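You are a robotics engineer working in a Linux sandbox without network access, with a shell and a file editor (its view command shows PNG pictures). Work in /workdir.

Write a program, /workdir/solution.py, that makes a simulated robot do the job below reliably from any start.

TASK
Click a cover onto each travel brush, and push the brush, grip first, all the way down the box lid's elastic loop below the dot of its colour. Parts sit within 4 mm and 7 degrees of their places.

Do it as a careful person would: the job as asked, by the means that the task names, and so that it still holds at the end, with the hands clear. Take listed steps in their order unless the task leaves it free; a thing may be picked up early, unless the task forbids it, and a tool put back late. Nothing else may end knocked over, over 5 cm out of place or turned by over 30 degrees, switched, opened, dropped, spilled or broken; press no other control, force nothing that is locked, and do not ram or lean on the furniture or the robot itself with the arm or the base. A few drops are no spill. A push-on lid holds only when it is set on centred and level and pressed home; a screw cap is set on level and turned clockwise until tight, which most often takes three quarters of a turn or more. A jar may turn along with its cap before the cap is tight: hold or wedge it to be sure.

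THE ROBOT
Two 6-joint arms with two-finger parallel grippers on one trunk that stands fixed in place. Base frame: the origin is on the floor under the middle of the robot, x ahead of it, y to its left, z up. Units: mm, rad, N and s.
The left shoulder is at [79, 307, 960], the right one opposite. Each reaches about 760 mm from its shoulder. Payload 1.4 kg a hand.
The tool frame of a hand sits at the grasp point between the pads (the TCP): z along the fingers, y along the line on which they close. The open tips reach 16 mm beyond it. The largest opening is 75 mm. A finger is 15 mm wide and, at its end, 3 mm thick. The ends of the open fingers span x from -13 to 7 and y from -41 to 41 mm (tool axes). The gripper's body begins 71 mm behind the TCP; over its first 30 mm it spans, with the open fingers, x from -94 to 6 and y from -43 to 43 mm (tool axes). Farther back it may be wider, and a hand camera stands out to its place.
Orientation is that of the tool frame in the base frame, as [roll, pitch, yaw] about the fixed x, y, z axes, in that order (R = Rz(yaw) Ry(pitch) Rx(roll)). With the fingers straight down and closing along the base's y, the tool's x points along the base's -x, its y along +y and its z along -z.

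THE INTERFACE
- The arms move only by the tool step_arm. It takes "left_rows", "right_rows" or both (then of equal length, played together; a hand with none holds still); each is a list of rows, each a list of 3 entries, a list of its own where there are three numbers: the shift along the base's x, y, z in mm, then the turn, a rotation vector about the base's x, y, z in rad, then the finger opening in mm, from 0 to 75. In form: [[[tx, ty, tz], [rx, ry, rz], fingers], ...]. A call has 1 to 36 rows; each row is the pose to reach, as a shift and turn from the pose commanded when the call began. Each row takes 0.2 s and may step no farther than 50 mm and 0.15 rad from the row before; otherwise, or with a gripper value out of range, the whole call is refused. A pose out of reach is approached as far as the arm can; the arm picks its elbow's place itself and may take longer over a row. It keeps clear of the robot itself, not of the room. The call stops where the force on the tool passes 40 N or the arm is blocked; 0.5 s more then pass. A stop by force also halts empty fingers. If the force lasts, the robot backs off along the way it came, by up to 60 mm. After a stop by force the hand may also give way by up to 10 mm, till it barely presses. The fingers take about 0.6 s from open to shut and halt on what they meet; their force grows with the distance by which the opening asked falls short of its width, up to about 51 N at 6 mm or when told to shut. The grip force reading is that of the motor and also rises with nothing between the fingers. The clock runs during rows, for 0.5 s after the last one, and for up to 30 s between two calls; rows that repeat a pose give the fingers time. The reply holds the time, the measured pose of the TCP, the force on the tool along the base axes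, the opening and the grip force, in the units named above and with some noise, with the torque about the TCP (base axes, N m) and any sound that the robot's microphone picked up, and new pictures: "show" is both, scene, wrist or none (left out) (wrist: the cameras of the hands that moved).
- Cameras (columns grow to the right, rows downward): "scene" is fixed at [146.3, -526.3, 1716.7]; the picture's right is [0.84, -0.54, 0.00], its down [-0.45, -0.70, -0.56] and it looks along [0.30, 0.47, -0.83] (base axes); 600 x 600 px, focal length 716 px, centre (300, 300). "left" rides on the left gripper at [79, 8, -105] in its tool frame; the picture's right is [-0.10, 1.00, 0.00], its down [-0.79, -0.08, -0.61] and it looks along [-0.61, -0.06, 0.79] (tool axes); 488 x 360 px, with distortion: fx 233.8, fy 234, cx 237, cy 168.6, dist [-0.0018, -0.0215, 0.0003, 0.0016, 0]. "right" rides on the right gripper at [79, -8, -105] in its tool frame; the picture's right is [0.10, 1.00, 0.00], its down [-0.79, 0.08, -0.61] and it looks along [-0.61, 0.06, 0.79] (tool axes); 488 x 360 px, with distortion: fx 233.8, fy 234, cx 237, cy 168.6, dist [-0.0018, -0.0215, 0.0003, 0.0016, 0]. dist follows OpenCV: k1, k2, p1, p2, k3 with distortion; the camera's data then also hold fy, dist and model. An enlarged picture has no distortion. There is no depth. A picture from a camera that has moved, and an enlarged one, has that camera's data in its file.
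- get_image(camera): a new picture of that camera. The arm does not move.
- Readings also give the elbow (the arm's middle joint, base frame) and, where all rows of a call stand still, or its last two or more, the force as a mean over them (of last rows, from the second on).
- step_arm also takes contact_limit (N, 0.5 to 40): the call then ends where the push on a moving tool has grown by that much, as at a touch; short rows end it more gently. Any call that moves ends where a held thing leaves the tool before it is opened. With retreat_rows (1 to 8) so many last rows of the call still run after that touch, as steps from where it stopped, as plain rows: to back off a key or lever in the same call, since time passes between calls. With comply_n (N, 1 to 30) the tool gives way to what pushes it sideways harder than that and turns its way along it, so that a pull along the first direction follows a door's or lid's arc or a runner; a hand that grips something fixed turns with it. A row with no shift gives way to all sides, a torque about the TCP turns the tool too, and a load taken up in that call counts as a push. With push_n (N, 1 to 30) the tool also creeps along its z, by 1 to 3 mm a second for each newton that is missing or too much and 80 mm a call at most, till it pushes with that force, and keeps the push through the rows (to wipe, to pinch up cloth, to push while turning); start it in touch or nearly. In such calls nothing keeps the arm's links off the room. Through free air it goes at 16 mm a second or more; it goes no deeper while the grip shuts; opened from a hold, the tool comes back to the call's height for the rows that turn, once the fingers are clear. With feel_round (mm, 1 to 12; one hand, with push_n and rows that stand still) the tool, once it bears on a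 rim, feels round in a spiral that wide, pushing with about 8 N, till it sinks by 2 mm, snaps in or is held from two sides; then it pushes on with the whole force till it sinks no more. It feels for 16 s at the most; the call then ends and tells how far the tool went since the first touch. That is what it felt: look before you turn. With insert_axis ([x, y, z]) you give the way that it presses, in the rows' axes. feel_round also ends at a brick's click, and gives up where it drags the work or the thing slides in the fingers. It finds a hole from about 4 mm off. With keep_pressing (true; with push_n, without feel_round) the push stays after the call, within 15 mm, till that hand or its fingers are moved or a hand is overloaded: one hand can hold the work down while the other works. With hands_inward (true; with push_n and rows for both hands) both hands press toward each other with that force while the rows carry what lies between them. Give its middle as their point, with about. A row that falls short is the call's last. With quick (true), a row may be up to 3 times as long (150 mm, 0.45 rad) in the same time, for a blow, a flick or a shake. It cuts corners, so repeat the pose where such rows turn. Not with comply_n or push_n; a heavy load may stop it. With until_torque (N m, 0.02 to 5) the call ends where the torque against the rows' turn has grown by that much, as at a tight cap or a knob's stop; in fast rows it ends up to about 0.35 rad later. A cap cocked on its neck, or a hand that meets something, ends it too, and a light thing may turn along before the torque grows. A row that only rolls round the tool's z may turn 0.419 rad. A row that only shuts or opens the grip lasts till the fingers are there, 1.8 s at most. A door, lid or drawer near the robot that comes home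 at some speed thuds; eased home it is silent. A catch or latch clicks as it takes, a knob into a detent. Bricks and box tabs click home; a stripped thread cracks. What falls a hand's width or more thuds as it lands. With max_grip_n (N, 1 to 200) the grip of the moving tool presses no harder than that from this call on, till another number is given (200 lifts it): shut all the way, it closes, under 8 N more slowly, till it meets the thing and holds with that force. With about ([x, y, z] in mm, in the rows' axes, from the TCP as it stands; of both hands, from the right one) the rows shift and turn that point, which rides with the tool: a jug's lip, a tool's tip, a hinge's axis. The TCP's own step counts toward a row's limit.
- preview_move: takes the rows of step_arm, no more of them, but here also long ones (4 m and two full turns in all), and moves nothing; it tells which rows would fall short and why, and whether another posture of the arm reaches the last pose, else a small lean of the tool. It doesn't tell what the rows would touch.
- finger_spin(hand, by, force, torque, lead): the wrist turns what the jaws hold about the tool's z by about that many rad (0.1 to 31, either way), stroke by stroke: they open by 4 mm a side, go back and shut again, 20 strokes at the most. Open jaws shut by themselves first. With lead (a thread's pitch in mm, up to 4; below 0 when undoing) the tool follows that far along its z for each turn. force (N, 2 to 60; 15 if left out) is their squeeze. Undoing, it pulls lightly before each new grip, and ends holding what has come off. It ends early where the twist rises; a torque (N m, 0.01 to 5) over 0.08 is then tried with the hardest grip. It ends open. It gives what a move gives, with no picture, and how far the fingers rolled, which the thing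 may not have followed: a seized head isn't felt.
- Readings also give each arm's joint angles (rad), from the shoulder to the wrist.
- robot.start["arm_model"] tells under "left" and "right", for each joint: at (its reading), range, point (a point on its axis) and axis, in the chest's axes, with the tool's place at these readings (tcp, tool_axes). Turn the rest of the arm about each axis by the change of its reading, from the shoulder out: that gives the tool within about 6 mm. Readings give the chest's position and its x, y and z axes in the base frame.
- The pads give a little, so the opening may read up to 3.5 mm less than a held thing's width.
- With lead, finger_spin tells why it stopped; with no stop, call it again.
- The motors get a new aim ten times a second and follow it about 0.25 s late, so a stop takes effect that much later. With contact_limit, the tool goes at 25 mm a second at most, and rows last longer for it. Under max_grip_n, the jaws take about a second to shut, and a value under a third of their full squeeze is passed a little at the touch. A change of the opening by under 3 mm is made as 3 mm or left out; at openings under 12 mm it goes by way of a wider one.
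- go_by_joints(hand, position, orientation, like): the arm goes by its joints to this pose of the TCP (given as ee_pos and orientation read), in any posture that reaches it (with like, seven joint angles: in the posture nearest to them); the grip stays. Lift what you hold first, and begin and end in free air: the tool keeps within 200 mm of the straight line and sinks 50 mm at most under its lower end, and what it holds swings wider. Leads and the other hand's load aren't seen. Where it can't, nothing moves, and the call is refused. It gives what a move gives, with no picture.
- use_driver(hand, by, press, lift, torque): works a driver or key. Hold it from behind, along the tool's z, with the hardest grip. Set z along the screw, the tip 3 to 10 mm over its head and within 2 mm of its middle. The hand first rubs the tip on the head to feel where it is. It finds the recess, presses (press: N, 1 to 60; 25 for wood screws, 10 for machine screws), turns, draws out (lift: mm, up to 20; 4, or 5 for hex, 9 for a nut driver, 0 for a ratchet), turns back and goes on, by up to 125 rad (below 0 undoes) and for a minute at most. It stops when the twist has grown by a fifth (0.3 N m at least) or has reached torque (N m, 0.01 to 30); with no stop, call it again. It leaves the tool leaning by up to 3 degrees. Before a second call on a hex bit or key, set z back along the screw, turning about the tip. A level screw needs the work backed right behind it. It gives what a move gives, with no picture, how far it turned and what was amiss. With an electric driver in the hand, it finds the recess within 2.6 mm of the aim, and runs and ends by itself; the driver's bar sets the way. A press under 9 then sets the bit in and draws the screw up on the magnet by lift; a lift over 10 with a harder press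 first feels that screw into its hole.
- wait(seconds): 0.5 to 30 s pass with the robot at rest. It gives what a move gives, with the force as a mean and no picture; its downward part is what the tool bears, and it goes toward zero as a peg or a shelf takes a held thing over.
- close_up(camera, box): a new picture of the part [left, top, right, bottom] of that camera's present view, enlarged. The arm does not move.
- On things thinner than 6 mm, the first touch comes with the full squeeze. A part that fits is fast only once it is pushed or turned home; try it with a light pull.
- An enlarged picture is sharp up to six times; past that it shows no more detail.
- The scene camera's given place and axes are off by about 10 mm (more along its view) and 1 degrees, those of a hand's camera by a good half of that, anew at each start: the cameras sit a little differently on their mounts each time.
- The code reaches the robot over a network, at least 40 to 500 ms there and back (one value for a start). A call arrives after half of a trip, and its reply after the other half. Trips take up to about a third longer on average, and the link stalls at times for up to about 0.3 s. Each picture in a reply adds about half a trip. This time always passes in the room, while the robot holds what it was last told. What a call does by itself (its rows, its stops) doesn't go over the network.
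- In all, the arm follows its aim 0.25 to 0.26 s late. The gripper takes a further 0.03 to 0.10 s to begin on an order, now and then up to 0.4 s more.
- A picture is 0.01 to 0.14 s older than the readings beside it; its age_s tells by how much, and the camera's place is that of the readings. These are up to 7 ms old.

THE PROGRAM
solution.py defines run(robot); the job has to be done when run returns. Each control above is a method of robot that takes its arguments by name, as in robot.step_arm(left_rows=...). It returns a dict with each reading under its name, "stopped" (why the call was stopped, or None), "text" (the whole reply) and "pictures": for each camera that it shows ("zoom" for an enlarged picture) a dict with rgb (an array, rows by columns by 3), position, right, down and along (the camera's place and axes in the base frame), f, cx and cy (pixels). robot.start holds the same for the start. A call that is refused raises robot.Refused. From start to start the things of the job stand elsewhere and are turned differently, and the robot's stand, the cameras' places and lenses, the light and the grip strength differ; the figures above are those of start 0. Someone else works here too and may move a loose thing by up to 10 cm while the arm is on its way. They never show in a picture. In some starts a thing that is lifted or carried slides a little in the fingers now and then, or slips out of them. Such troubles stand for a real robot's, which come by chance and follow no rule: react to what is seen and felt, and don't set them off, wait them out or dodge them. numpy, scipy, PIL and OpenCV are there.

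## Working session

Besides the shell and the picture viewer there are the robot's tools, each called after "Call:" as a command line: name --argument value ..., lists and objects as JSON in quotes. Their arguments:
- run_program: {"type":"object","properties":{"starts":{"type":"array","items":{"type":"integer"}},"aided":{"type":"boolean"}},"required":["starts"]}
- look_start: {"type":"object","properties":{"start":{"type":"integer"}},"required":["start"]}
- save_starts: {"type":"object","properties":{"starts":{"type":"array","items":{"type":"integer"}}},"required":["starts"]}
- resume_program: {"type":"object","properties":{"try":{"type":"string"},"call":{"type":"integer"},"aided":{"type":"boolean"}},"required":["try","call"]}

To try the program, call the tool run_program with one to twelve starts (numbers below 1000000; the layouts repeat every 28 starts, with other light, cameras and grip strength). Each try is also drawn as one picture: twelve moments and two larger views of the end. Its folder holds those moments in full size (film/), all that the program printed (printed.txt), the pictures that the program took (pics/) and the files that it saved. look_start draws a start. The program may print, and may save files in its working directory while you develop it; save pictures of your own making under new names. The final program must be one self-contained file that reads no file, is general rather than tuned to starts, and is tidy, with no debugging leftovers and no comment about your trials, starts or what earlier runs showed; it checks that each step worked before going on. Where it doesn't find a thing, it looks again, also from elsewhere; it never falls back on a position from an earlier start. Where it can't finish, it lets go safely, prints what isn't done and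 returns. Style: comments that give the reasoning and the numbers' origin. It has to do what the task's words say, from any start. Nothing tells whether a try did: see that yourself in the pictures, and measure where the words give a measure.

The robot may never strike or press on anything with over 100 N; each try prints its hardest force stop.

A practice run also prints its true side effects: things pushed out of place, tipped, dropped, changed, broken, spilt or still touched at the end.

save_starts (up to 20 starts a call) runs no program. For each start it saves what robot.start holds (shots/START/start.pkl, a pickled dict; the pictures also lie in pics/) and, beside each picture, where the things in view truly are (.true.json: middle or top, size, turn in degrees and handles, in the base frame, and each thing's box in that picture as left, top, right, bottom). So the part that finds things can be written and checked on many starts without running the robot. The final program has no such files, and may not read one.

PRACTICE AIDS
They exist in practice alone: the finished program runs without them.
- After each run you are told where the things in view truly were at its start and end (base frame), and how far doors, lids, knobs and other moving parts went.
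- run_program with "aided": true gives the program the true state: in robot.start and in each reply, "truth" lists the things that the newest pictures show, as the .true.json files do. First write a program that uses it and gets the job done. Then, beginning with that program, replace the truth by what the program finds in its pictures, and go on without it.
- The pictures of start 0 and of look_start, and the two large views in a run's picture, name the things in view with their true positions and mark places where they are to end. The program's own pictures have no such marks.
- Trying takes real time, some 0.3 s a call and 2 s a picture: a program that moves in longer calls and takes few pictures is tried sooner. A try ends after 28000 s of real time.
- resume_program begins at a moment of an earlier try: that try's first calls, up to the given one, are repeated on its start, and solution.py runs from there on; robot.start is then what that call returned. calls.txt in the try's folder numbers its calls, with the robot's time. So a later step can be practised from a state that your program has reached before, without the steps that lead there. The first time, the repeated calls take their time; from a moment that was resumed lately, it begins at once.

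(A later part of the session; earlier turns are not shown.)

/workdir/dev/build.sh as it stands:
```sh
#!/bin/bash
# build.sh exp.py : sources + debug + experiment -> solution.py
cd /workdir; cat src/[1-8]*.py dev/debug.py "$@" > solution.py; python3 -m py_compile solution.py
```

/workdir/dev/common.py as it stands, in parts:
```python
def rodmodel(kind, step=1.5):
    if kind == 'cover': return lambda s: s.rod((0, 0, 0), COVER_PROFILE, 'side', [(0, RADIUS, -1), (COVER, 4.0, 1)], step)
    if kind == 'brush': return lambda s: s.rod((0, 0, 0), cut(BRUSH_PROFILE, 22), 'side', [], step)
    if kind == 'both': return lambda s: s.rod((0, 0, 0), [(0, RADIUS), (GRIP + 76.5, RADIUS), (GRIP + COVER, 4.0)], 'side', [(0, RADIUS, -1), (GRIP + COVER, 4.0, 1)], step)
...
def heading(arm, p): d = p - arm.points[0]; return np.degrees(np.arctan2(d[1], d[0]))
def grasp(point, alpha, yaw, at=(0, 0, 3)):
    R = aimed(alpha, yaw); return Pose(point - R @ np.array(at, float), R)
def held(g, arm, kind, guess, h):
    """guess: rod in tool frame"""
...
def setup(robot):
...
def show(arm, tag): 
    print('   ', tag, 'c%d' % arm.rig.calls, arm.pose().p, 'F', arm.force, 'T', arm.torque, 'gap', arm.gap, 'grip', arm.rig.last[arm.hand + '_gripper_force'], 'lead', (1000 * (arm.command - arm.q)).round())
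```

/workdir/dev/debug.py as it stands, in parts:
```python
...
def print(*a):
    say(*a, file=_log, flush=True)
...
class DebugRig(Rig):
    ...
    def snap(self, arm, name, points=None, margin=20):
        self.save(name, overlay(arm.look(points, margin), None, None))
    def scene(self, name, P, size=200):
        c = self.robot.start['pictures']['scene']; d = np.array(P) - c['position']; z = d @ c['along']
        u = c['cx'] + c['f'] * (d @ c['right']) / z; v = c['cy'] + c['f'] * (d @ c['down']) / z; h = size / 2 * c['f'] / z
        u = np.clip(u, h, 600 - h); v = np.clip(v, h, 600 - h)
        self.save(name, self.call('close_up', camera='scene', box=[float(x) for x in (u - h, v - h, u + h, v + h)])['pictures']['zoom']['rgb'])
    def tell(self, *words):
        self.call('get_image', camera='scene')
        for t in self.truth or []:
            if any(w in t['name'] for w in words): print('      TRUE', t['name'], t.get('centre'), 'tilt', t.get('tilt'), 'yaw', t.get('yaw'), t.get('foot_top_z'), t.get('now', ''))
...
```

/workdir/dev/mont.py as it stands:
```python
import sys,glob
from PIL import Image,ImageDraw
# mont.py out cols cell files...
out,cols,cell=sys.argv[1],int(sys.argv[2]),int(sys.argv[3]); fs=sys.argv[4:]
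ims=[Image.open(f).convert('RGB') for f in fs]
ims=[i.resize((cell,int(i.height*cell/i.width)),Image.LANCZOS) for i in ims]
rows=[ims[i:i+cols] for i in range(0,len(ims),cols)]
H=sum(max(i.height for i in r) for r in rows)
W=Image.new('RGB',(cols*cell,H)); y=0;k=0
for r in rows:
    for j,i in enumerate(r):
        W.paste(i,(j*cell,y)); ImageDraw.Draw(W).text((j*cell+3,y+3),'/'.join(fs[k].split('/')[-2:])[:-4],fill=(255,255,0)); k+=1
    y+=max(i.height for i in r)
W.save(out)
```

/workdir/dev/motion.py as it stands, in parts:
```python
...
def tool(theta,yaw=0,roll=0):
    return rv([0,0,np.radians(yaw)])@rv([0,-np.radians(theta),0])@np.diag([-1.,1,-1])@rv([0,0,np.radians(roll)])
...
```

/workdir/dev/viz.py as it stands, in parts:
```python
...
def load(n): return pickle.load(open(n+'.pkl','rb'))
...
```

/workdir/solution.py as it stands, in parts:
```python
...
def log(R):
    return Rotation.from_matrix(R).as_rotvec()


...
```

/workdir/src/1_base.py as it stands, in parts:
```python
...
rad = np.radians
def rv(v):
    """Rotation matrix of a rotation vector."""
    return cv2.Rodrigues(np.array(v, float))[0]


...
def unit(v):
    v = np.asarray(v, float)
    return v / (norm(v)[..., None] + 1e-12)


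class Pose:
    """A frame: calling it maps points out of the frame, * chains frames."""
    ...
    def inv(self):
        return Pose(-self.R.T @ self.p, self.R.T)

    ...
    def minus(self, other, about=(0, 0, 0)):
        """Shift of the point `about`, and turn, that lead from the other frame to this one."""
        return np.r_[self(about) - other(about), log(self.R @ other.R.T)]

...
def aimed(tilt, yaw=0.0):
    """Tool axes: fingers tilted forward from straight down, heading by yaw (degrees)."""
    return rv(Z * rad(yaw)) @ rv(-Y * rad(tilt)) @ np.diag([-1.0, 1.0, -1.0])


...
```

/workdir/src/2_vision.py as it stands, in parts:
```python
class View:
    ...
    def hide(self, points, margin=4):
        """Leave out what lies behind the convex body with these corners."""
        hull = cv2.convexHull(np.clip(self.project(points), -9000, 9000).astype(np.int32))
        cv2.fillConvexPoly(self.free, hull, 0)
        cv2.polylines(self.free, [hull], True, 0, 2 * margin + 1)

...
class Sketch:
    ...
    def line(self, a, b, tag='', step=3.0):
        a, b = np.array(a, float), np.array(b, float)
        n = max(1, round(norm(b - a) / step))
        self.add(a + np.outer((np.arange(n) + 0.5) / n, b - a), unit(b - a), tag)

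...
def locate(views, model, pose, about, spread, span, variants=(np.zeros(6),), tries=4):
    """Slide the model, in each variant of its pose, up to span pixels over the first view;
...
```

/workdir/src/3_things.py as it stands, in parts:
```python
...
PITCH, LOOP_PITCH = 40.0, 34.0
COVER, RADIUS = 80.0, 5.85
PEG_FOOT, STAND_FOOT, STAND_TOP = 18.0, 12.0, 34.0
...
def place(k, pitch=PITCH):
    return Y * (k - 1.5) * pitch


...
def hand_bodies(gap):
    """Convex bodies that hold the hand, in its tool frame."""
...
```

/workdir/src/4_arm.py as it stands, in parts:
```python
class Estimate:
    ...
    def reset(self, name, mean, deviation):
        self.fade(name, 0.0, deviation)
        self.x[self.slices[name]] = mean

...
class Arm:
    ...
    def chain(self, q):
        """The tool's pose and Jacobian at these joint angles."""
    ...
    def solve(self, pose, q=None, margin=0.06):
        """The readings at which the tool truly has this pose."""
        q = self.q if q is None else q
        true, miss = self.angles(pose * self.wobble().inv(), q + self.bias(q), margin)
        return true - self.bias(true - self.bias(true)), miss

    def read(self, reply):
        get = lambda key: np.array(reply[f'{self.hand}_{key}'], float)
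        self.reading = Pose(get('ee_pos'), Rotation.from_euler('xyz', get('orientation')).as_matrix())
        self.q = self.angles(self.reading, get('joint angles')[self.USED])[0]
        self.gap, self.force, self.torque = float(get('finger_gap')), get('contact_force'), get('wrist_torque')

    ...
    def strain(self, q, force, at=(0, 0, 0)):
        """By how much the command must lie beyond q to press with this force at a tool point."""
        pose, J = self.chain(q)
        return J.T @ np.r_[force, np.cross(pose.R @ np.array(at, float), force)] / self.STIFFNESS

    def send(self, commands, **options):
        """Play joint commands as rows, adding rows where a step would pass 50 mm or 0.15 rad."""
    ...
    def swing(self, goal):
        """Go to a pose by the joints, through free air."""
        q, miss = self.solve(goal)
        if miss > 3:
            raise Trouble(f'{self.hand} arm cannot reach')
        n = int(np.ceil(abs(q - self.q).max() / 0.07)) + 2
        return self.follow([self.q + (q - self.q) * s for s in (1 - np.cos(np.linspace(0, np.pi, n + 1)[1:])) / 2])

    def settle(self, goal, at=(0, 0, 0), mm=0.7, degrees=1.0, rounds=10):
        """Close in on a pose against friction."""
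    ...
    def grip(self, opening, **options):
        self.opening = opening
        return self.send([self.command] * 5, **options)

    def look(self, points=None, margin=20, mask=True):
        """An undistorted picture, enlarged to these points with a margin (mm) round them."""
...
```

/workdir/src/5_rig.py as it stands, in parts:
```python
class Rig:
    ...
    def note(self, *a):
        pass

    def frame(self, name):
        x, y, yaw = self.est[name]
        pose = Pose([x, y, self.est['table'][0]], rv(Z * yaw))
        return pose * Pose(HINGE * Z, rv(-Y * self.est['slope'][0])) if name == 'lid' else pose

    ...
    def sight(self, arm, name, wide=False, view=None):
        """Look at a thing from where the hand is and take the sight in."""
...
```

```bash
cd /workdir; cat runs/011_start0/log.txt | grep -v "TRUE brass travel cover \[4[78][0-9].0, -[34]" | grep -v "peg block\|loop" | cut -c1-210
```

```text
   [001 c2] fingers score 0.80 n 112 at [-0.5   0.86 -1.22] sd [0.16 0.1  0.28]
   [002 c4] fingers score 0.78 n 112 at [ 0.06 -0.05  0.12] sd [0.09 0.06 0.13]
calibrated True [  79.02    7.74 -104.48]
   [003 c6] fingers score 0.82 n 112 at [ 7.25  1.19 -4.78] sd [0.15 0.1  0.25]
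   [004 c8] fingers score 0.78 n 112 at [ 0.06 -0.01  0.28] sd [0.09 0.07 0.12]
calibrated True [ 72.03  -9.64 -99.89]
   wood [[464.0, 80.0, 0.1], [364.0, -136.0, 0.0], [244.0, -28.0, 0.0], [724.0, -340.0, 0.84]]
   [006 c10] stand score 0.83 n 233 at [469.43  83.21 746.05] sd [0.83 0.43 1.26]
      miss [4.11 3.53 6.02] [-0.57 -2.15  2.3 ]
   wood [[452.0, 92.0, 0.21], [464.0, -348.0, -0.1], [360.0, -132.0, 0.0], [600.0, 376.0, -0.1]]
   [008 c12] pegs score 0.45 n 323 at [444.62  73.11 755.47] sd [0.95 1.58 1.54]
   [009 c13] pegs score 0.92 n 272 at [ 471.78 -349.49  733.36] sd [0.45 0.18 0.64]
      miss [ 8.91 -1.75 -4.08] [0.44 1.85 0.8 ]
True True
   [010 c15] stand score 0.85 n 271 at [452.1   90.71 737.8 ] sd [0.88 0.92 1.38]
      miss [-1.82  4.24 -2.16] [ 0.27 -0.4   0.09]
   wood [[540.0, -136.0, 0.0], [688.0, -128.0, 0.1], [620.0, 112.0, 0.21], [568.0, 412.0, 0.84]]
   [012 c18] lid score 0.89 n 270 at [ 553.56 -140.09  779.68] sd [0.75 0.29 0.61]
      miss [13.86 -4.27 -0.58] [0.23 0.39 0.01]
True
   [013 c19] pegs score 0.92 n 328 at [ 485.54 -351.42  739.11] sd [0.47 0.41 0.62]
      miss [-0.02 -0.02 -0.71] [0.16 0.24 0.04]
   [014 c20] stand score 0.83 n 257 at [471.1   95.4  738.91] sd [1.04 1.11 1.63]
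      miss [21.34  5.1  -0.96] [ 0.33 -0.49  1.25]
   [015 c22] pegs score 0.93 n 271 at [ 483.92 -343.71  737.47] sd [0.33 0.12 0.3 ]
      miss [-2.12 -1.39 -2.46] [-0.02  0.31 -0.29]
   [016 c24] pegs score 0.93 n 319 at [ 485.94 -342.01  739.87] sd [0.24 0.1  0.19]
      miss [ 0.09 -0.06 -1.04] [ 0.    0.04 -0.29]
settle 0.6083274380534378
   [017 c31] pegs score 0.90 n 261 at [ 485.44 -342.55  741.03] sd [0.19 0.09 0.22]
      miss [ 0.14 -0.15  0.82] [-0.09  0.1  -0.16]
settle 0.5305318192353669
    at cover c35 [ 488.14 -281.88  819.39] F [ 0.7  0.1 -1.7] T [0.03 0.09 0.11] gap 34.2 grip 0.0 lead [ -1. -20. -13. -15.  14.   3.]
    gripped c37 [ 488.14 -281.88  819.38] F [-0.3 -0.1  0.4] T [0.   0.03 0.07] gap 10.8 grip 50.7 lead [ -0. -20. -13. -15.  17.   6.]
      TRUE brass travel cover [488.0, -292.0, 798.0] tilt 0 yaw -96.0 [758.0, 838.0] 
    lift 3 c40 [ 488.31 -281.38  820.18] F [ 1.3 -0.2 -0.8] T [ 0.01 -0.05  0.07] gap 10.8 grip 50.9 lead [ -2. -28. -22.  31.  16.   5.]
    lift 8 c41 [ 486.33 -281.84  823.43] F [ 0.5  0.3 -4. ] T [ 0.06 -0.06 -0.02] gap 10.8 grip 50.9 lead [ -4. -28. -28.  32.   9.  -1.]
    lift 15 c42 [ 485.92 -281.75  830.03] F [-0.5 -0.4 -3.6] T [ 0.04 -0.06  0.  ] gap 10.8 grip 51.2 lead [ -5. -28. -28.  31.   2.  -5.]
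    lift 30 c43 [ 486.6  -281.63  845.62] F [ 0.4  0.4 -2.9] T [ 0.03 -0.07 -0.03] gap 10.8 grip 50.6 lead [ -7. -31. -17.  15.  -2.  -8.]
    lift 60 c44 [ 487.27 -281.61  874.49] F [ 0.4  0.6 -3.2] T [ 0.03 -0.11 -0.07] gap 10.8 grip 50.9 lead [ -7. -33. -21.  25.  -6.  -8.]
   [020 c45] held score 0.79 n 79 at [ 490.25 -281.38  812.3 ] sd [2.25 0.32 0.3 ] in hand [ 0.04 -0.01  2.83] alpha 38.6 side -0.2 sd deg 2.17
      TRUE brass travel cover [487.0, -292.0, 853.0] tilt 0 yaw -96.0 [813.0, 893.0] 
[ 489.45 -281.49  852.29]
   [021 c49] stand score 0.79 n 272 at [457.24 108.3  741.24] sd [0.54 0.67 0.77]
      miss [-2.26  2.06  1.25] [0.83 0.06 0.11]
   [022 c51] stand score 0.81 n 259 at [460.23 104.24 740.3 ] sd [0.38 0.48 0.6 ]
      miss [0.97 1.03 0.69] [ 0.53 -0.05 -0.09]
   [023 c52] stand score 0.86 n 271 at [459.32 103.77 739.46] sd [0.92 0.87 1.37]
      miss [ 0.16  0.09 -0.18] [-0.08 -0.1  -0.01]
   [024 c53] held score 0.72 n 80 at [415.01   0.99 855.95] sd [1.67 1.61 0.34] in hand [ 0.16 -0.07  2.67] alpha 38.4 side -0.3 sd deg 2.19
settle 0.28250309854921146
      TRUE green travel brush [478.0, 36.0, 800.0] tilt 0 yaw -80.0 [752.0, 848.0] 
      TRUE brass travel cover [478.0, 37.0, 895.0] tilt 2 yaw -59.0 [855.0, 935.0] 
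    down 105 c64 [470.05  44.22 907.52] F [-3.5 -2.4 -0.9] T [-0.05  0.03  0.02] gap 10.8 grip 50.9 lead [ -1.   4. -16. -16.  -3.  11.]
      mouth [  0.3    0.25 105.71]
    down 95 c67 [468.94  43.26 896.27] F [0.9 0.2 1.4] T [-0.04  0.05  0.  ] gap 10.8 grip 50.7 lead [ -1.   9.   4. -23.  -5.   1.]
      mouth [-1.15 -0.66 94.46]
    down 85 c69 [469.79  43.35 886.43] F [-2.2 -1.   0. ] T [-0.02  0.08 -0.03] gap 10.8 grip 50.4 lead [ -2.  16. -13. -18.  11.   1.]
      mouth [-0.09 -0.75 84.62]
    down 75 c71 [470.17  43.75 877.28] F [0.5 0.4 1.1] T [-0.01  0.09  0.01] gap 10.8 grip 50.8 lead [ -2.  15.   9. -20.  10.   2.]
      mouth [ 0.2  -0.52 75.46]
    down 68 c73 [469.34  43.6  870.53] F [1.  0.7 1.5] T [-0.02  0.07  0.02] gap 10.8 grip 51.5 lead [ -3.  18.   4. -17.   7.   1.]
      mouth [-0.52 -0.43 68.71]
    down 62 c76 [470.3   44.73 864.85] F [-0.7 -0.2  2.1] T [-0.07  0.05  0.04] gap 10.8 grip 51.0 lead [ -2.  30.   5. -21.   3.  10.]
      mouth [ 0.6   0.56 63.04]
      TRUE green travel brush [478.0, 36.0, 800.0] tilt 1 yaw -80.0 [752.0, 848.0] 
      TRUE brass travel cover [478.0, 37.0, 843.0] tilt 1 yaw -59.0 [803.0, 883.0] 
      TRUE green travel brush [478.0, 36.0, 800.0] tilt 0 yaw -80.0 [752.0, 848.0] 
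      TRUE brass travel cover [478.0, 36.0, 837.0] tilt 0 yaw -55.0 [797.0, 877.0] 
   [029 c85] stand score 0.84 n 244 at [460.2  103.06 739.54] sd [0.62 0.27 1.25]
      miss [ 1.56 -0.22 -0.23] [-0.54  0.06 -0.06]
   [030 c87] stand score 0.83 n 205 at [459.81 104.62 740.29] sd [0.8  0.32 1.65]
      miss [0.74 1.21 0.88] [-0.07  0.7   0.29]
settle 0.6201274174643001
   [031 c96] stand score 0.81 n 184 at [458.98 101.69 740.36] sd [0.62 0.23 1.15]
      miss [-0.75 -0.88  1.  ] [-0.2   0.26  0.29]
    gripped c102 [468.88  45.36 862.7 ] F [ 1.  -0.8 -0.2] T [-0.01 -0.03  0.04] gap 10.8 grip 51.5 lead [ -2.  -1.  14.   9.  -8. -10.]
    press 5 c104 [468.46  45.76 861.44] F [ 0.1 -0.7  2.5] T [-0.05 -0.03 -0.05] gap 10.8 grip 50.6 lead [ 0. 30. 18. 25. -1. -1.]
    press 10 c105 [467.75  45.85 859.92] F [ 0.  -0.1  7.6] T [-0.01 -0.07  0.02] gap 10.8 grip 50.8 lead [ 0. 57. 40. 45.  1. -0.]
    press 15 c106 [467.03  46.04 858.21] F [ 0.3  0.1 14.1] T [-0.05 -0.01 -0.01] gap 10.8 grip 50.8 lead [ 0. 85. 62. 64.  1. -0.]
   TEXT 107 heard: snap
    press 20 c107 [465.61  46.04 855.59] F [ 0.3 -0.6 18.6] T [-0.06 -0.05  0.02] gap 10.8 grip 50.5 lead [ -1. 116.  75.  91.   2.  -1.]
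    press 25 c108 [463.67  46.91 852.65] F [ 2.4 -1.6 26. ] T [-0.04  0.03  0.01] gap 10.8 grip 51.3 lead [ -1. 145.  94. 108.   4.   1.]
    press 30 c109 [462.12  47.31 847.08] F [ 3.1 -2.3 29.9] T [-0.06 -0.01 -0.02] gap 10.8 grip 50.7 lead [ -1. 166. 119. 124.   5.   1.]
      TRUE green travel brush [478.0, 36.0, 799.0] tilt 0 yaw -80.0 [751.0, 847.0] 
      TRUE brass travel cover [478.0, 36.0, 835.0] tilt 0 yaw -55.0 [795.0, 875.0] 
    lift 2 c112 [469.88  45.06 858.82] F [-4.2  1.7  8. ] T [0.05 0.07 0.01] gap 10.8 grip 51.2 lead [ 2. 61. 24.  2.  0.  0.]
    lift 10 c113 [468.35  43.36 862.13] F [ 7.  -4.4  1.4] T [-0.01 -0.1   0.02] gap 10.8 grip 50.7 lead [  5. -24.  32.  30. -15.  -3.]
    lift 30 c114 [466.63  44.14 870.05] F [ 1.6 -1.  -3.6] T [-0.07 -0.18  0.03] gap 10.8 grip 51.6 lead [  3. -34. -31.  62. -12.   1.]
    lift 60 c115 [461.39  47.94 900.67] F [-0.5  0.3 -2.7] T [-0.06 -0.06 -0.03] gap 10.8 grip 51.2 lead [  4. -40. -16.  17.   7.   2.]
      TRUE green travel brush [467.0, 41.0, 837.0] tilt 3 yaw -80.0 [789.0, 886.0] 
      TRUE brass travel cover [469.0, 40.0, 873.0] tilt 3 yaw -55.0 [833.0, 914.0] 
    left zero [-22.33   0.52   1.35  38.32   0.49  30.63] +- [ 4.31  8.58 12.71 10.28  5.21  6.76]
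    left sag [ 4.94 18.01  5.56] +- [3.69 5.79 4.92]
    left mount [-0.64 -1.69 -0.03] +- [4.47 4.23 4.96]
    left wobble [ 0.35 -0.14  0.12 -0.    0.    0.  ] +- [0.75 0.8  0.81 0.   0.   0.  ]
    right zero [ 24.21  -9.02   4.54 -23.47  13.17  -0.49] +- [4.54 7.32 8.67 6.45 5.24 6.02]
    right sag [ 4.3  13.74  2.85] +- [3.67 5.18 4.76]
    right mount [ 1.07 -0.15  0.26] +- [4.26 3.81 4.96]
    right wobble [ 0.38 -0.16  0.15  0.    0.   -0.  ] +- [0.73 0.77 0.73 0.   0.   0.  ]
    table [739.21] +- [1.73]
    slope [0.61] +- [0.01]
    lid [ 549.04 -130.75    0.02] +- [1.48 2.17 0.01]
    stand [460.4  102.42   0.2 ] +- [1.57 1.89 0.01]
    pegs [ 485.4  -344.46   -0.07] +- [1.74 1.85 0.01]
```

```bash
cd /workdir
python3 dev/mont.py /tmp/m.png 4 400 runs/011_start0/0{16,17,19,20,22,25,26,27,28,31,33,34}*.jpg; sed -n 105,109p runs/011_start0/calls.txt | cut -c1-250
```

```text
105 141.7 s step_arm
106 143.4 s step_arm
107 145.2 s step_arm
108 146.9 s step_arm
109 148.7 s step_arm
```

View /tmp/m.png

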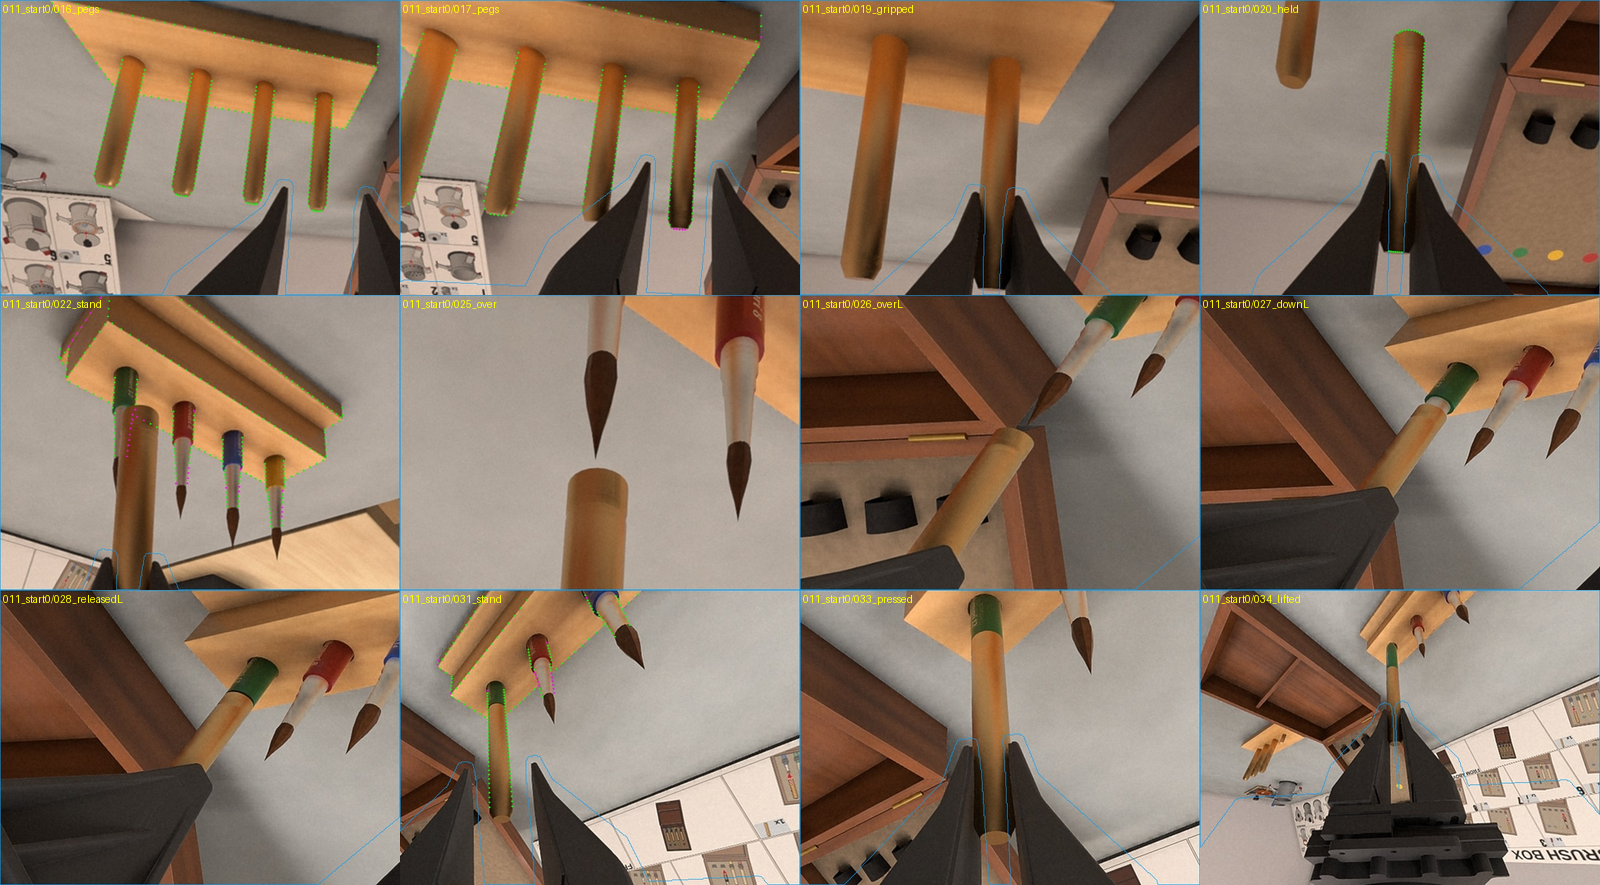

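```bash
cd /workdir; cat > dev/offline.py <<'E'
import glob,pickle,json,sys
src=''.join(open(f).read() for f in sorted(glob.glob('/workdir/src/[1-8]*.py')))
exec(src)
np.set_printoptions(precision=2,suppress=True,linewidth=200)
class Fake:
    def __init__(s,i): s.start=pickle.load(open(f'/workdir/shots/{i}/start.pkl','rb'))
def layout(i):
    T={}
    for c in ('scene','left','right'):
        t=json.load(open(f'/workdir/shots/{i}/pics/000_{c}.true.json'))
        for x in t: T[x['name']]=x
    return T
def rig(i):
    g=Rig(Fake(i)); T=layout(i)
    if 'walnut sketch box' in T: c=T['walnut sketch box']['centre']; g.est.reset('lid',[c[0]+110,c[1],0],[1,1,1])
    for n,k in (('stand','drilled brush stand'),('pegs','cover peg block')):
        if k in T: t=T[k]; g.est.reset(n,[*t['centre'][:2],rad(t['yaw']+90)],[1,1,1])
    return g
E
cat > /tmp/reach.py <<'E'
exec(open('/workdir/dev/offline.py').read())
def amin(arm,f,al):
    for a in al:
        ok=True
        for pose in f(a):
            q0=np.array([np.arctan2(*(pose.p-arm.points[0])[1::-1]),.5,1.2,.8,1.57,0])*1; q0=arm.q.copy()
            q,m=arm.solve(pose,q0,.12); 
            if m>1: ok=False
        if ok: return a
    return 0
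g=rig(0); print(g.left.range, g.left.points, g.left.axes, g.left.zero, g.left.tool.p)
for i in range(28):
    g=rig(i); F=g.frame('lid')
    out=[]
    for arm in (g.right,g.left):
        row=[]
        for k in (0,3):
            def f(a):
                return [F*Pose([u+55,place(k,34)[1],n])*Pose([0,0,0],aimed(a-90))*Pose([0,0,-8]) for u,n in ((8,-7),(50,-7),(50,15))]
            row.append(amin(arm,f,range(50,140,5)))
        out.append(row)
    P=g.frame('pegs'); S=g.frame('stand')
    def hd(arm,p): d=p-arm.points[0]; return np.degrees(np.arctan2(d[1],d[0]))
    def gr(arm,p): return lambda a:[Pose(p+Z*dz,aimed(a,hd(arm,p))) for dz in (0,60)]
    print(i,g.est['lid'][:2],g.est['stand'],g.est['pegs'],'loop R',out[0],'L',out[1],'peg',[amin(g.right,gr(g.right,P(place(k)+78*Z)),range(0,80,5)) for k in (0,3)],'standR',[amin(g.right,gr(g.right,S(place(k)+116*Z)),range(5,90,5)) for k in range(4)],'standL',[amin(g.left,gr(g.left,S(place(k)+116*Z)),range(5,90,5)) for k in (0,3)], int(hd(g.right,S.p)-np.degrees(g.est['stand'][2])),int(hd(g.left,S.p)-np.degrees(g.est['stand'][2])),int(hd(g.right,P.p)-np.degrees(g.est['pegs'][2])))
E
python3 /tmp/reach.py
```

```text
Traceback (most recent call last):
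  File "/tmp/reach.py", line 11, in <module>
    g=rig(0); print(g.left.range, g.left.points, g.left.axes, g.left.zero, g.left.tool.p)
  File "<string>", line 14, in rig
  File "<string>", line 11, in layout
TypeError: string indices must be integers, not 'str'
```

```bash
cd /workdir; sed -i "s/        for x in t: T/        for x in (t if isinstance(t,list) else t['things']): T/" dev/offline.py; python3 /tmp/reach.py
```

```text
[[-2.58  3.02]
 [-1.54  2.06]
 [ 0.03  3.05]
 [-1.54  1.54]
 [ 0.03  3.11]
 [-2.06  2.06]] [[  60.   300.   919.1]
 [  78.8  306.8  960. ]
 [ 111.1  318.6 1221.8]
 [ 347.2  404.4 1198.7]
 [ 382.4  417.3 1123.7]
 [ 344.3  403.6 1089.4]] [[ 0.    0.   -1.  ]
 [-0.34  0.94  0.  ]
 [-0.34  0.94  0.  ]
 [-0.34  0.94  0.  ]
 [ 0.94  0.34 -0.03]
 [ 0.03  0.01  1.  ]] [-0.35  0.13  1.77  1.27  1.57 -0.34] [296.8 402.3 959.7]
0 [ 550. -140.] [467.    95.     0.17] [ 483.   -352.     -0.09] loop R [85, 90] L [0, 120] peg [0, 0] standR [20, 25, 30, 35] standL [15, 5] 34 -36 -2
1 [ 450. -140.] [0. 0. 0.] [ 353.   -379.      0.07] loop R [60, 70] L [125, 95] peg [0, 0] standR [5, 5, 5, 5] standL [5, 5] 101 -101 -19
2 [400.  10.] [329.   229.     0.07] [ 297.   -203.      0.03] loop R [65, 80] L [75, 60] peg [0, 0] standR [25, 30, 40, 45] standL [5, 5] 59 -18 20
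3 [550. -40.] [517.   194.     0.14] [ 458.   -271.      0.24] loop R [90, 105] L [120, 100] peg [0, 0] standR [45, 50, 55, 65] standL [15, 5] 39 -21 -9
4 [500.  10.] [427.  245.   -0.1] [0. 0. 0.] loop R [85, 100] L [95, 80] peg [0, 0] standR [35, 45, 55, 60] standL [5, 5] 62 -2 101
5 [450.  10.] [362.   227.    -0.19] [ 419.   -230.     -0.26] loop R [75, 90] L [85, 70] peg [0, 0] standR [25, 35, 40, 50] standL [5, 5] 71 -2 26
6 [450.  10.] [398.   247.     0.38] [ 378.   -224.      0.07] loop R [75, 90] L [85, 70] peg [0, 0] standR [40, 45, 50, 55] standL [5, 5] 36 -30 9
7 [ 450. -140.] [368.    80.    -0.19] [ 370.   -352.      0.05] loop R [60, 70] L [125, 95] peg [0, 0] standR [5, 10, 15, 25] standL [5, 5] 61 -24 -12
8 [550. -90.] [479.   123.     0.23] [ 490.   -310.     -0.45] loop R [85, 95] L [135, 105] peg [0, 5] standR [30, 30, 35, 40] standL [15, 5] 32 -35 24
9 [450.  10.] [368.   237.    -0.16] [ 363.   -207.      0.24] loop R [75, 90] L [85, 70] peg [0, 0] standR [30, 35, 45, 55] standL [5, 5] 69 -2 3
10 [450.  60.] [401.   296.    -0.21] [0. 0. 0.] loop R [80, 100] L [80, 65] peg [0, 0] standR [40, 50, 60, 75] standL [5, 5] 72 11 101
11 [ 400. -140.] [305.    79.    -0.17] [ 337.  -365.     0.4] loop R [50, 60] L [115, 85] peg [0, 0] standR [5, 5, 10, 15] standL [5, 5] 67 -32 -36
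12 [550. -90.] [488.   139.    -0.09] [ 482.   -315.     -0.09] loop R [85, 95] L [135, 105] peg [0, 0] standR [30, 35, 40, 50] standL [10, 5] 50 -15 2
13 [500.  10.] [446.   237.    -0.09] [ 415.   -226.      0.38] loop R [85, 100] L [95, 80] peg [0, 0] standR [40, 45, 55, 65] standL [5, 5] 59 -4 -10
14 [500. -40.] [458.   186.     0.17] [ 447.   -252.      0.09] loop R [80, 90] L [105, 90] peg [0, 0] standR [35, 40, 45, 50] standL [5, 5] 40 -25 2
15 [500.  10.] [436.   238.    -0.12] [ 466.  -207.    -0.1] loop R [85, 100] L [95, 80] peg [0, 0] standR [35, 45, 55, 60] standL [5, 5] 62 -2 18
16 [450. -40.] [412.  172.   -0.1] [ 375.   -260.      0.47] loop R [70, 80] L [95, 80] peg [0, 0] standR [20, 30, 35, 45] standL [5, 5] 59 -13 -19
17 [400. -90.] [313.   145.     0.12] [ 349.  -324.    -0.1] loop R [55, 65] L [100, 75] peg [0, 0] standR [10, 15, 20, 25] standL [5, 5] 53 -38 1
18 [550. -40.] [507.   194.     0.17] [ 459.   -273.      0.17] loop R [90, 105] L [120, 100] peg [0, 0] standR [45, 50, 55, 60] standL [10, 5] 37 -23 -6
19 [450.  10.] [372.  250.    0.4] [ 398.   -218.     -0.28] loop R [75, 90] L [85, 70] peg [0, 0] standR [35, 40, 45, 50] standL [5, 5] 37 -32 29
20 [400. -90.] [354.   134.     0.37] [ 356.   -320.      0.03] loop R [55, 65] L [100, 75] peg [0, 0] standR [15, 15, 20, 25] standL [5, 5] 34 -50 -5
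21 [450.  10.] [358.  244.   -0.1] [ 387.   -209.      0.26] loop R [75, 90] L [85, 70] peg [0, 0] standR [30, 35, 45, 55] standL [5, 5] 67 -4 0
22 [500. -40.] [442.   192.     0.17] [ 452.   -276.      0.03] loop R [80, 90] L [105, 90] peg [0, 0] standR [30, 40, 45, 50] standL [5, 5] 42 -25 1
23 [500.  10.] [413.  243.    0.1] [ 461.   -213.      0.03] loop R [85, 100] L [95, 80] peg [0, 0] standR [35, 45, 50, 60] standL [5, 5] 50 -15 10
24 [500.  10.] [430.   229.     0.05] [ 411.   -209.      0.16] loop R [85, 100] L [95, 80] peg [0, 0] standR [35, 40, 50, 60] standL [5, 5] 52 -13 5
25 [550.  10.] [483.   225.    -0.31] [ 505.   -219.     -0.09] loop R [95, 110] L [110, 95] peg [0, 5] standR [40, 50, 60, 70] standL [5, 5] 69 7 15
26 [550.  10.] [511. 233.   0.] [ 473.   -230.      0.28] loop R [95, 110] L [110, 95] peg [0, 0] standR [50, 55, 65, 75] standL [10, 5] 49 -8 -6
27 [600. -90.] [547.   137.     0.54] [ 536.   -305.     -0.26] loop R [95, 105] L [0, 120] peg [5, 10] standR [45, 45, 50, 50] standL [25, 10] 10 -49 14
```

```bash
cd /workdir; cat > /tmp/hand.py <<'E'
exec(open('/workdir/dev/offline.py').read())
from scipy.spatial.distance import cdist
g=rig(3); L,R=g.left,g.right
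def spheres(arm,q,gap=30):
    T=arm.chain(q)[0]; S=[]
    for z,xs,ys,r in ((5,(0,),(-18,18),9),(-15,(0,-25),(-22,22),12),(-40,(-5,-35,-60),(-28,28),16),(-65,(-10,-45,-78),(-28,28),20),(-90,(-10,-45,-78),(-28,28),22),(-125,(-44,),(0,),40),(-170,(-44,),(0,),45)):
        for x in xs:
            for y in ys: S.append([*T([x,y,z]),r])
    S+=[[*T([x,0,-115]),r] for x,r in ((85,32),(45,15),(15,15))]
    Rr,t,P=np.eye(3),np.zeros(3),[]
    for a,p,ax in zip(q-arm.zero,arm.points,arm.axes):
        P.append(Rr@p+t); Rr=Rr@rv(ax*a); t=P[-1]-Rr@p
    for a,b in zip(P[2:],P[3:]):
        S+=[[*(a+(b-a)*s),45] for s in np.linspace(0,1,5)]
    return np.array(S)
def inrod(alpha,h,spin,at):  # tool pose in the rod frame
    Rr=aimed(alpha,spin); return Pose(Z*h-Rr@np.array(at,float),Rr)
out=[]
for x in (330,380,430):
  for y in (-40,20,80):
    for yaw in (0,20,40,60):
      for lean in (20,35,50,65):
        rod=Pose([x,y,985],rv(Z*rad(yaw))@rv(Y*rad(lean)))*Pose([0,0,-58])
        qr=[R.solve(rod*inrod(a,58,0,(0,0,8))*Pose([0,0,-b]),margin=.1) for a in (88,110) for b in (0,50)]
        if max(m for _,m in qr)>1: continue
        mr=min(np.minimum(q-R.range[:,0],R.range[:,1]-q).min() for q,_ in qr)
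        for spin in (-150,-120,-90,-60):
            ql=[L.solve(rod*inrod(a,104,spin,(-2,0,5))*Pose([0,0,-b]),margin=.1) for a,b in ((15,0),(28,0),(20,50))]
            if max(m for _,m in ql)>1: continue
            ml=min(np.minimum(q-L.range[:,0],L.range[:,1]-q).min() for q,_ in ql)
            c=1e9
            for q1,_ in qr[::2]:
                for q2,_ in ql[:2]:
                    A,B=spheres(R,q1),spheres(L,q2); c=min(c,(cdist(A[:,:3],B[:,:3])-A[:,3:]-B[:,3]).min())
            out.append((x,y,yaw,lean,spin,mr,ml,c,*ql[0][0],*qr[0][0]))
out=np.array(out); k=np.argsort(-(np.minimum(np.minimum(out[:,5],out[:,6]),.6)*100+out[:,7]))
print(out[k[:15]])
E
python3 /tmp/hand.py
```

```text
[[ 330.    -40.     60.     50.    -90.      0.71    0.55   -0.84    0.5     0.39    1.43    0.94    0.73    0.26    0.7    -0.04    1.89    0.64    1.36   -0.28]
 [ 330.    -40.     60.     50.   -120.      0.71    0.49   -3.08    0.49    0.39    1.44    0.93    0.59   -0.25    0.7    -0.04    1.89    0.64    1.36   -0.28]
 [ 330.    -40.     60.     50.    -60.      0.71    0.4     1.05    0.5     0.42    1.38    1.05    0.85    0.71    0.7    -0.04    1.89    0.64    1.36   -0.28]
 [ 380.    -40.     60.     50.    -90.      0.71    0.41   -0.76    0.44    0.61    1.11    1.11    0.71    0.18    0.61    0.11    1.73    0.67    1.31   -0.36]
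 [ 330.    -40.     60.     65.    -60.      0.37    0.53    1.56    0.42    0.45    1.53    0.89    0.57    0.7     0.74    0.18    1.57    0.99    1.45   -0.28]
 [ 330.    -40.     60.     35.    -90.      0.38    0.4    -1.47    0.6     0.41    1.26    1.1     1.01    0.27    0.65   -0.22    2.2     0.26    1.26   -0.25]
 [ 330.    -40.     60.     65.    -90.      0.37    0.4    -0.41    0.42    0.42    1.59    0.73    0.46    0.31    0.74    0.18    1.57    0.99    1.45   -0.28]
 [ 330.     20.     60.     50.    -90.      0.76    0.36   -0.67    0.36    0.34    1.5     1.09    0.69    0.05    0.83    0.11    1.74    0.62    1.44   -0.17]
 [ 330.    -40.     60.     35.   -120.      0.38    0.4    -3.76    0.6     0.41    1.26    1.1     0.87   -0.24    0.65   -0.22    2.2     0.26    1.26   -0.25]
 [ 330.     20.     60.     65.    -90.      0.34    0.34    0.3     0.27    0.42    1.58    1.05    0.42   -0.03    0.86    0.35    1.35    1.03    1.5    -0.17]
 [ 380.    -40.     60.     65.    -60.      0.31    0.37    1.97    0.38    0.66    1.19    1.08    0.56    0.62    0.66    0.34    1.37    1.05    1.42   -0.36]
 [ 380.    -40.     60.     50.   -120.      0.71    0.36   -2.88    0.44    0.62    1.1     1.13    0.58   -0.34    0.61    0.11    1.73    0.67    1.31   -0.36]
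 [ 380.    -40.     60.     65.    -90.      0.31    0.39   -0.11    0.37    0.63    1.27    0.94    0.44    0.21    0.66    0.34    1.37    1.05    1.42   -0.36]
 [ 330.     20.     60.     65.    -60.      0.34    0.29    1.7     0.28    0.43    1.55    1.12    0.55    0.43    0.86    0.35    1.35    1.03    1.5    -0.17]
 [ 330.     20.     60.     35.    -90.      0.46    0.32   -1.68    0.47    0.3     1.39    1.15    0.97    0.12    0.81   -0.07    2.07    0.21    1.38   -0.15]]
```

```bash
cd /workdir; cat >> dev/common.py <<'E'
def inrod(alpha, h, spin, at):
    Rr = aimed(alpha, spin); return Pose(Z * h - Rr @ np.array(at, float), Rr)
def first_brush(g, L, R, k=3, j=0):
    alpha = 40
    P = lambda h: g.frame('pegs')(place(k) + Z * h)
    yaw = heading(R, P(0)); R.opening = 34
    G = lambda: grasp(P(PEG_FOOT + COVER - 20), alpha, yaw)
    R.swing(G() * Pose([0, 0, -50]) + [-30, 0, 60]); g.sight(R, 'pegs')
    R.line(G() * Pose([0, 0, -30])); g.sight(R, 'pegs')
    R.line(G()); R.settle(G())
    R.grip(0)
    inhand = R.pose().inv() * Pose(P(PEG_FOOT)); T = R.pose()
    R.line(T + Z * 30, step=3); R.line(T + Z * 130)
    g.holds['pegs'][k] = None
    B = lambda h: g.frame('stand')(place(j) + Z * h)
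    yaw = heading(R, B(0))
    def G(h):
        Rr = aimed(np.degrees(np.arctan2(-inhand.R[0, 2], -inhand.R[2, 2])), yaw)
        return Pose(B(h) - Rr @ inhand.p, Rr)
    back = -np.array([np.cos(rad(yaw)), np.sin(rad(yaw)), 0])
    R.swing(G(150) + back * 120); g.sight(R, 'stand')
    R.line(G(120) + back * 70); g.sight(R, 'stand')
    R.line(G(116)); R.settle(G(116), inhand.p)
    for h in (100, 85, 70):
        R.line(G(h), step=3); R.settle(G(h), inhand.p, 1.0, rounds=2)
    R.grip(34)
    R.line(R.pose() * Pose([0, 0, -50])); R.swing(Pose([300, -250, 1010], aimed(10)))
    g.holds['stand'][j] = 'covered'
    alpha = 20; yaw = heading(L, B(0)); L.opening = 34
    G = lambda: grasp(B(137 - 20), alpha, yaw, (-2, 0, 5))
    back = -np.array([np.cos(rad(yaw)), np.sin(rad(yaw)), 0])
    L.swing(G() + back * 50 + Z * 70); g.sight(L, 'stand')
    L.line(G() + Z * 30 + back * 10); g.sight(L, 'stand')
    L.line(G()); L.settle(G()); L.grip(0)
    q0 = L.q.copy(); T = L.pose(); inhand = T.inv() * Pose(B(STAND_FOOT + 1))
    for F in (8, 14, 19, 24, 28, 32):
        q = L.solve(T + Z * (L.pose().p[2] - T.p[2] - 1))[0]
        r = L.send([q + L.strain(q, -Z * F)] * 4); show(L, f'press {F}')
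        if 'snap' in r['text']: print(r['text'], r.keys()); break
    L.send([L.command + (q0 - L.command) * s for s in (.3, .6, .8, 1, 1)]); show(L, 'unloaded')
    for dz in (3, 12, 28):
        L.line(T + Z * dz, step=2); show(L, f'lift {dz}')
    L.line(T + Z * 150); g.holds['stand'][j] = None
    return inhand
E
cat > dev/e3.py <<'E'
def run(robot):
    g, L, R = setup(robot)
    inhand = first_brush(g, L, R)
    rod = Pose([330, -20, 985], rv(Z * rad(55)) @ rv(Y * rad(50))) * Pose([0, 0, -58])
    a = np.degrees(np.arctan2(-inhand.R[0, 2], -inhand.R[2, 2]))
    Lg = Pose(rod.p - rod.R @ aimed(a, -80) @ inhand.p, rod.R @ aimed(a, -80))
    L.swing(Lg); inhand = held(g, L, 'both', inhand, 100)
    def seen():
        pose = L.pose() * inhand
        view = R.look(pose([[0, 0, 0], [0, 0, 100]]), 14)
        for b in hand_bodies(L.gap): view.hide(L.pose()(b), 8)
        fit = locate([view], rodmodel('both'), pose, [0, 0, 58], [3, 3, 3, .03, .03, .03], 50)
        g.note('rod', [view], rodmodel('both'), fit, 'vs left', fit.pose.minus(pose, [0, 0, 58]))
        return fit.pose
    alpha = 92; AT = (0, 0, 9)
    def G(p):
        zz = p.R[:, 2]; yy = unit(np.cross(zz, rod.R[:, 0])); return Pose(p.p, np.c_[np.cross(yy, zz), yy, zz]) * inrod(alpha, 58, 0, AT)
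    p = L.pose() * inhand; R.opening = 30
    R.swing(G(p) * Pose([0, 0, -90])); p = seen()
    R.line(G(p) * Pose([0, 0, -25])); p = seen()
    R.line(G(p)); print(R.settle(G(p))); p = seen(); print(R.settle(G(p))); p = seen()
    g.snap(L, 'handL', p([0, 0, 58]), 50); g.scene('hand', p([0, 0, 58]), 350)
    R.grip(0); show(R, 'gripped'); show(L, 'L'); inR = R.pose().inv() * p
    L.grip(34); show(R, 'alone'); g.snap(L, 'handL', p([0, 0, 58]), 30)
    L.line(L.pose() + p.R[:, 2] * 50); L.swing(Pose([300, 250, 1010], aimed(5)))
    inR = held(g, R, 'both', inR, 58); g.tell('green', 'cover'); print((R.pose() * inR)([[0, 0, 48], [0, 0, 84]]))
    k = 1
    def G(u, n, lean=0):
        a = np.degrees(np.arctan2(-inR.R[0, 2], -inR.R[2, 2])); F = g.frame('lid')
        Rr = F.R @ aimed(a - 90 + lean)
        return Pose(F(place(k, LOOP_PITCH) + [u, 0, n]) - Rr @ inR.p, Rr)
    R.swing(G(70, 90)); g.sight(R, 'lid')
    R.line(G(60, 20)); g.sight(R, 'lid'); inR = held(g, R, 'both', inR, 58)
    def rep(t): 
        F = g.frame('lid').inv(); r = F * R.pose() * inR; show(R, t)
        print('        butt', r.p - place(k, LOOP_PITCH), 'dir', np.degrees(r.R[1:, 2]), 'tips', (F * R.pose())([[6, 0, 14], [-5, 0, 14]])[:, 2])
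    R.line(G(56, 0), step=5); R.settle(G(56, 0), inR.p); g.sight(R, 'lid'); R.settle(G(56, 0), inR.p); rep('above')
    for n in (-3, -5, -6.5):
        R.settle(G(56, n), inR.p, rounds=4); rep(f'n {n}')
    g.snap(R, 'mouth', G(56, -6)(inR.p), 25); g.scene('mouth', G(56, -6)(inR.p), 160); g.tell('green')
    for u in (48, 43, 38, 33, 26, 18, 10, 5, 0):
        R.line(G(u, -7), step=2); rep(f'u {u}')
        if u in (38, 18, 0): g.snap(R, 'in', G(30, -6)(inR.p), 30); g.tell('green', 'box')
    R.settle(G(8, -7), rounds=2); R.grip(24); R.line(R.pose() + g.frame('lid').R[:, 2] * 60, step=5); g.sight(R, 'lid')
    g.tell('green', 'cover', 'box')
E
dev/build.sh dev/common.py dev/e3.py
```

```text
(no output)
```

Call:
run_program --starts '[0]' --aided true

```text
start 0: the program ran to its end; ended at 216 s after 144 calls; force stops 0; side effects: none; picture: runs/012_start0/film.png
truly, at the start (base frame, mm): walnut sketch box middle [440.0, -140.0, 760.0], turned -90.0 degrees; red travel brush middle [471.0, 75.0, 798.0], turned -80.0 degrees; yellow travel brush middle [456.0, 154.0, 799.0], turned -80.0 degrees; green travel brush middle [478.0, 36.0, 800.0], turned -80.0 degrees; blue travel brush middle [463.0, 114.0, 801.0], turned -80.0 degrees; brass travel cover middle [488.0, -292.0, 798.0], turned -95.0 degrees; brass travel cover middle [485.0, -332.0, 798.0], turned -95.0 degrees; brass travel cover middle [481.0, -372.0, 798.0], turned -95.0 degrees; brass travel cover middle [477.0, -412.0, 798.0], turned -95.0 degrees; label middle [666.0, 445.0, 815.0], turned -90.0 degrees; drilled brush stand middle [467.0, 95.0, 757.0], turned -80.0 degrees; cover peg block middle [483.0, -352.0, 759.0], turned -95.0 degrees; teal mailer right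 front ear middle [527.0, 690.0, 741.0], turned to -0.0 degrees (shut 90.0, open 0.0); teal mailer right inner wall middle [610.0, 623.0, 741.0], turned to 0.0 degrees (shut 90.0, open 0.0)
truly, at the end (base frame, mm): walnut sketch box middle [440.0, -140.0, 760.0], turned -90.0 degrees; red travel brush middle [471.0, 75.0, 798.0], turned -80.0 degrees; yellow travel brush middle [456.0, 154.0, 799.0], turned -80.0 degrees; green travel brush middle [601.0, -158.0, 806.0], turned -112.0 degrees; blue travel brush middle [463.0, 115.0, 801.0], turned -80.0 degrees; brass travel cover middle [630.0, -158.0, 827.0], turned -97.0 degrees; brass travel cover middle [482.0, -332.0, 798.0], turned -94.0 degrees; brass travel cover middle [480.0, -372.0, 798.0], turned -94.0 degrees; brass travel cover middle [477.0, -412.0, 798.0], turned -94.0 degrees; green brush loop middle [582.0, -157.0, 795.0], slid to 0.1 (shut 0.0, open 3.0); blue brush loop middle [582.0, -191.0, 795.0], slid to -0.0 (shut 0.0, open 3.0); yellow brush loop middle [582.0, -123.0, 795.0], slid to -0.0 (shut 0.0, open 3.0); walnut box lid middle [647.0, -140.0, 832.0], turned to 145.0 degrees (shut 0.0, open 145.0); red brush loop middle [582.0, -89.0, 795.0], slid to -0.0 (shut 0.0, open 3.0); cover peg block middle [481.0, -352.0, 759.0], turned -94.0 degrees; drilled brush stand middle [467.0, 95.0, 757.0], turned -80.0 degrees
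truly, parts that move: teal mailer right front ear turns from 90 (shut) to 0 (open) degrees: -0 at the start, -0 to -0 on the way, -0 at the end; teal mailer right inner wall turns from 90 (shut) to 0 (open) degrees: 0 at the start, 0 to 0 on the way, 0 at the end; blue brush loop slides from 0 (shut) to 3 (open) mm: -0 at the start, -0 to -0 on the way, -0 at the end; green brush loop slides from 0 (shut) to 3 (open) mm: -0 at the start, -0 to 0.2 on the way, 0.1 at the end; yellow brush loop slides from 0 (shut) to 3 (open) mm: -0 at the start, -0 to -0 on the way, -0 at the end; red brush loop slides from 0 (shut) to 3 (open) mm: -0 at the start, -0 to -0 on the way, -0 at the end; walnut box lid turns from 0 (shut) to 145 (open) degrees: 145 at the start, 145 to 145 on the way, 145 at the end
```

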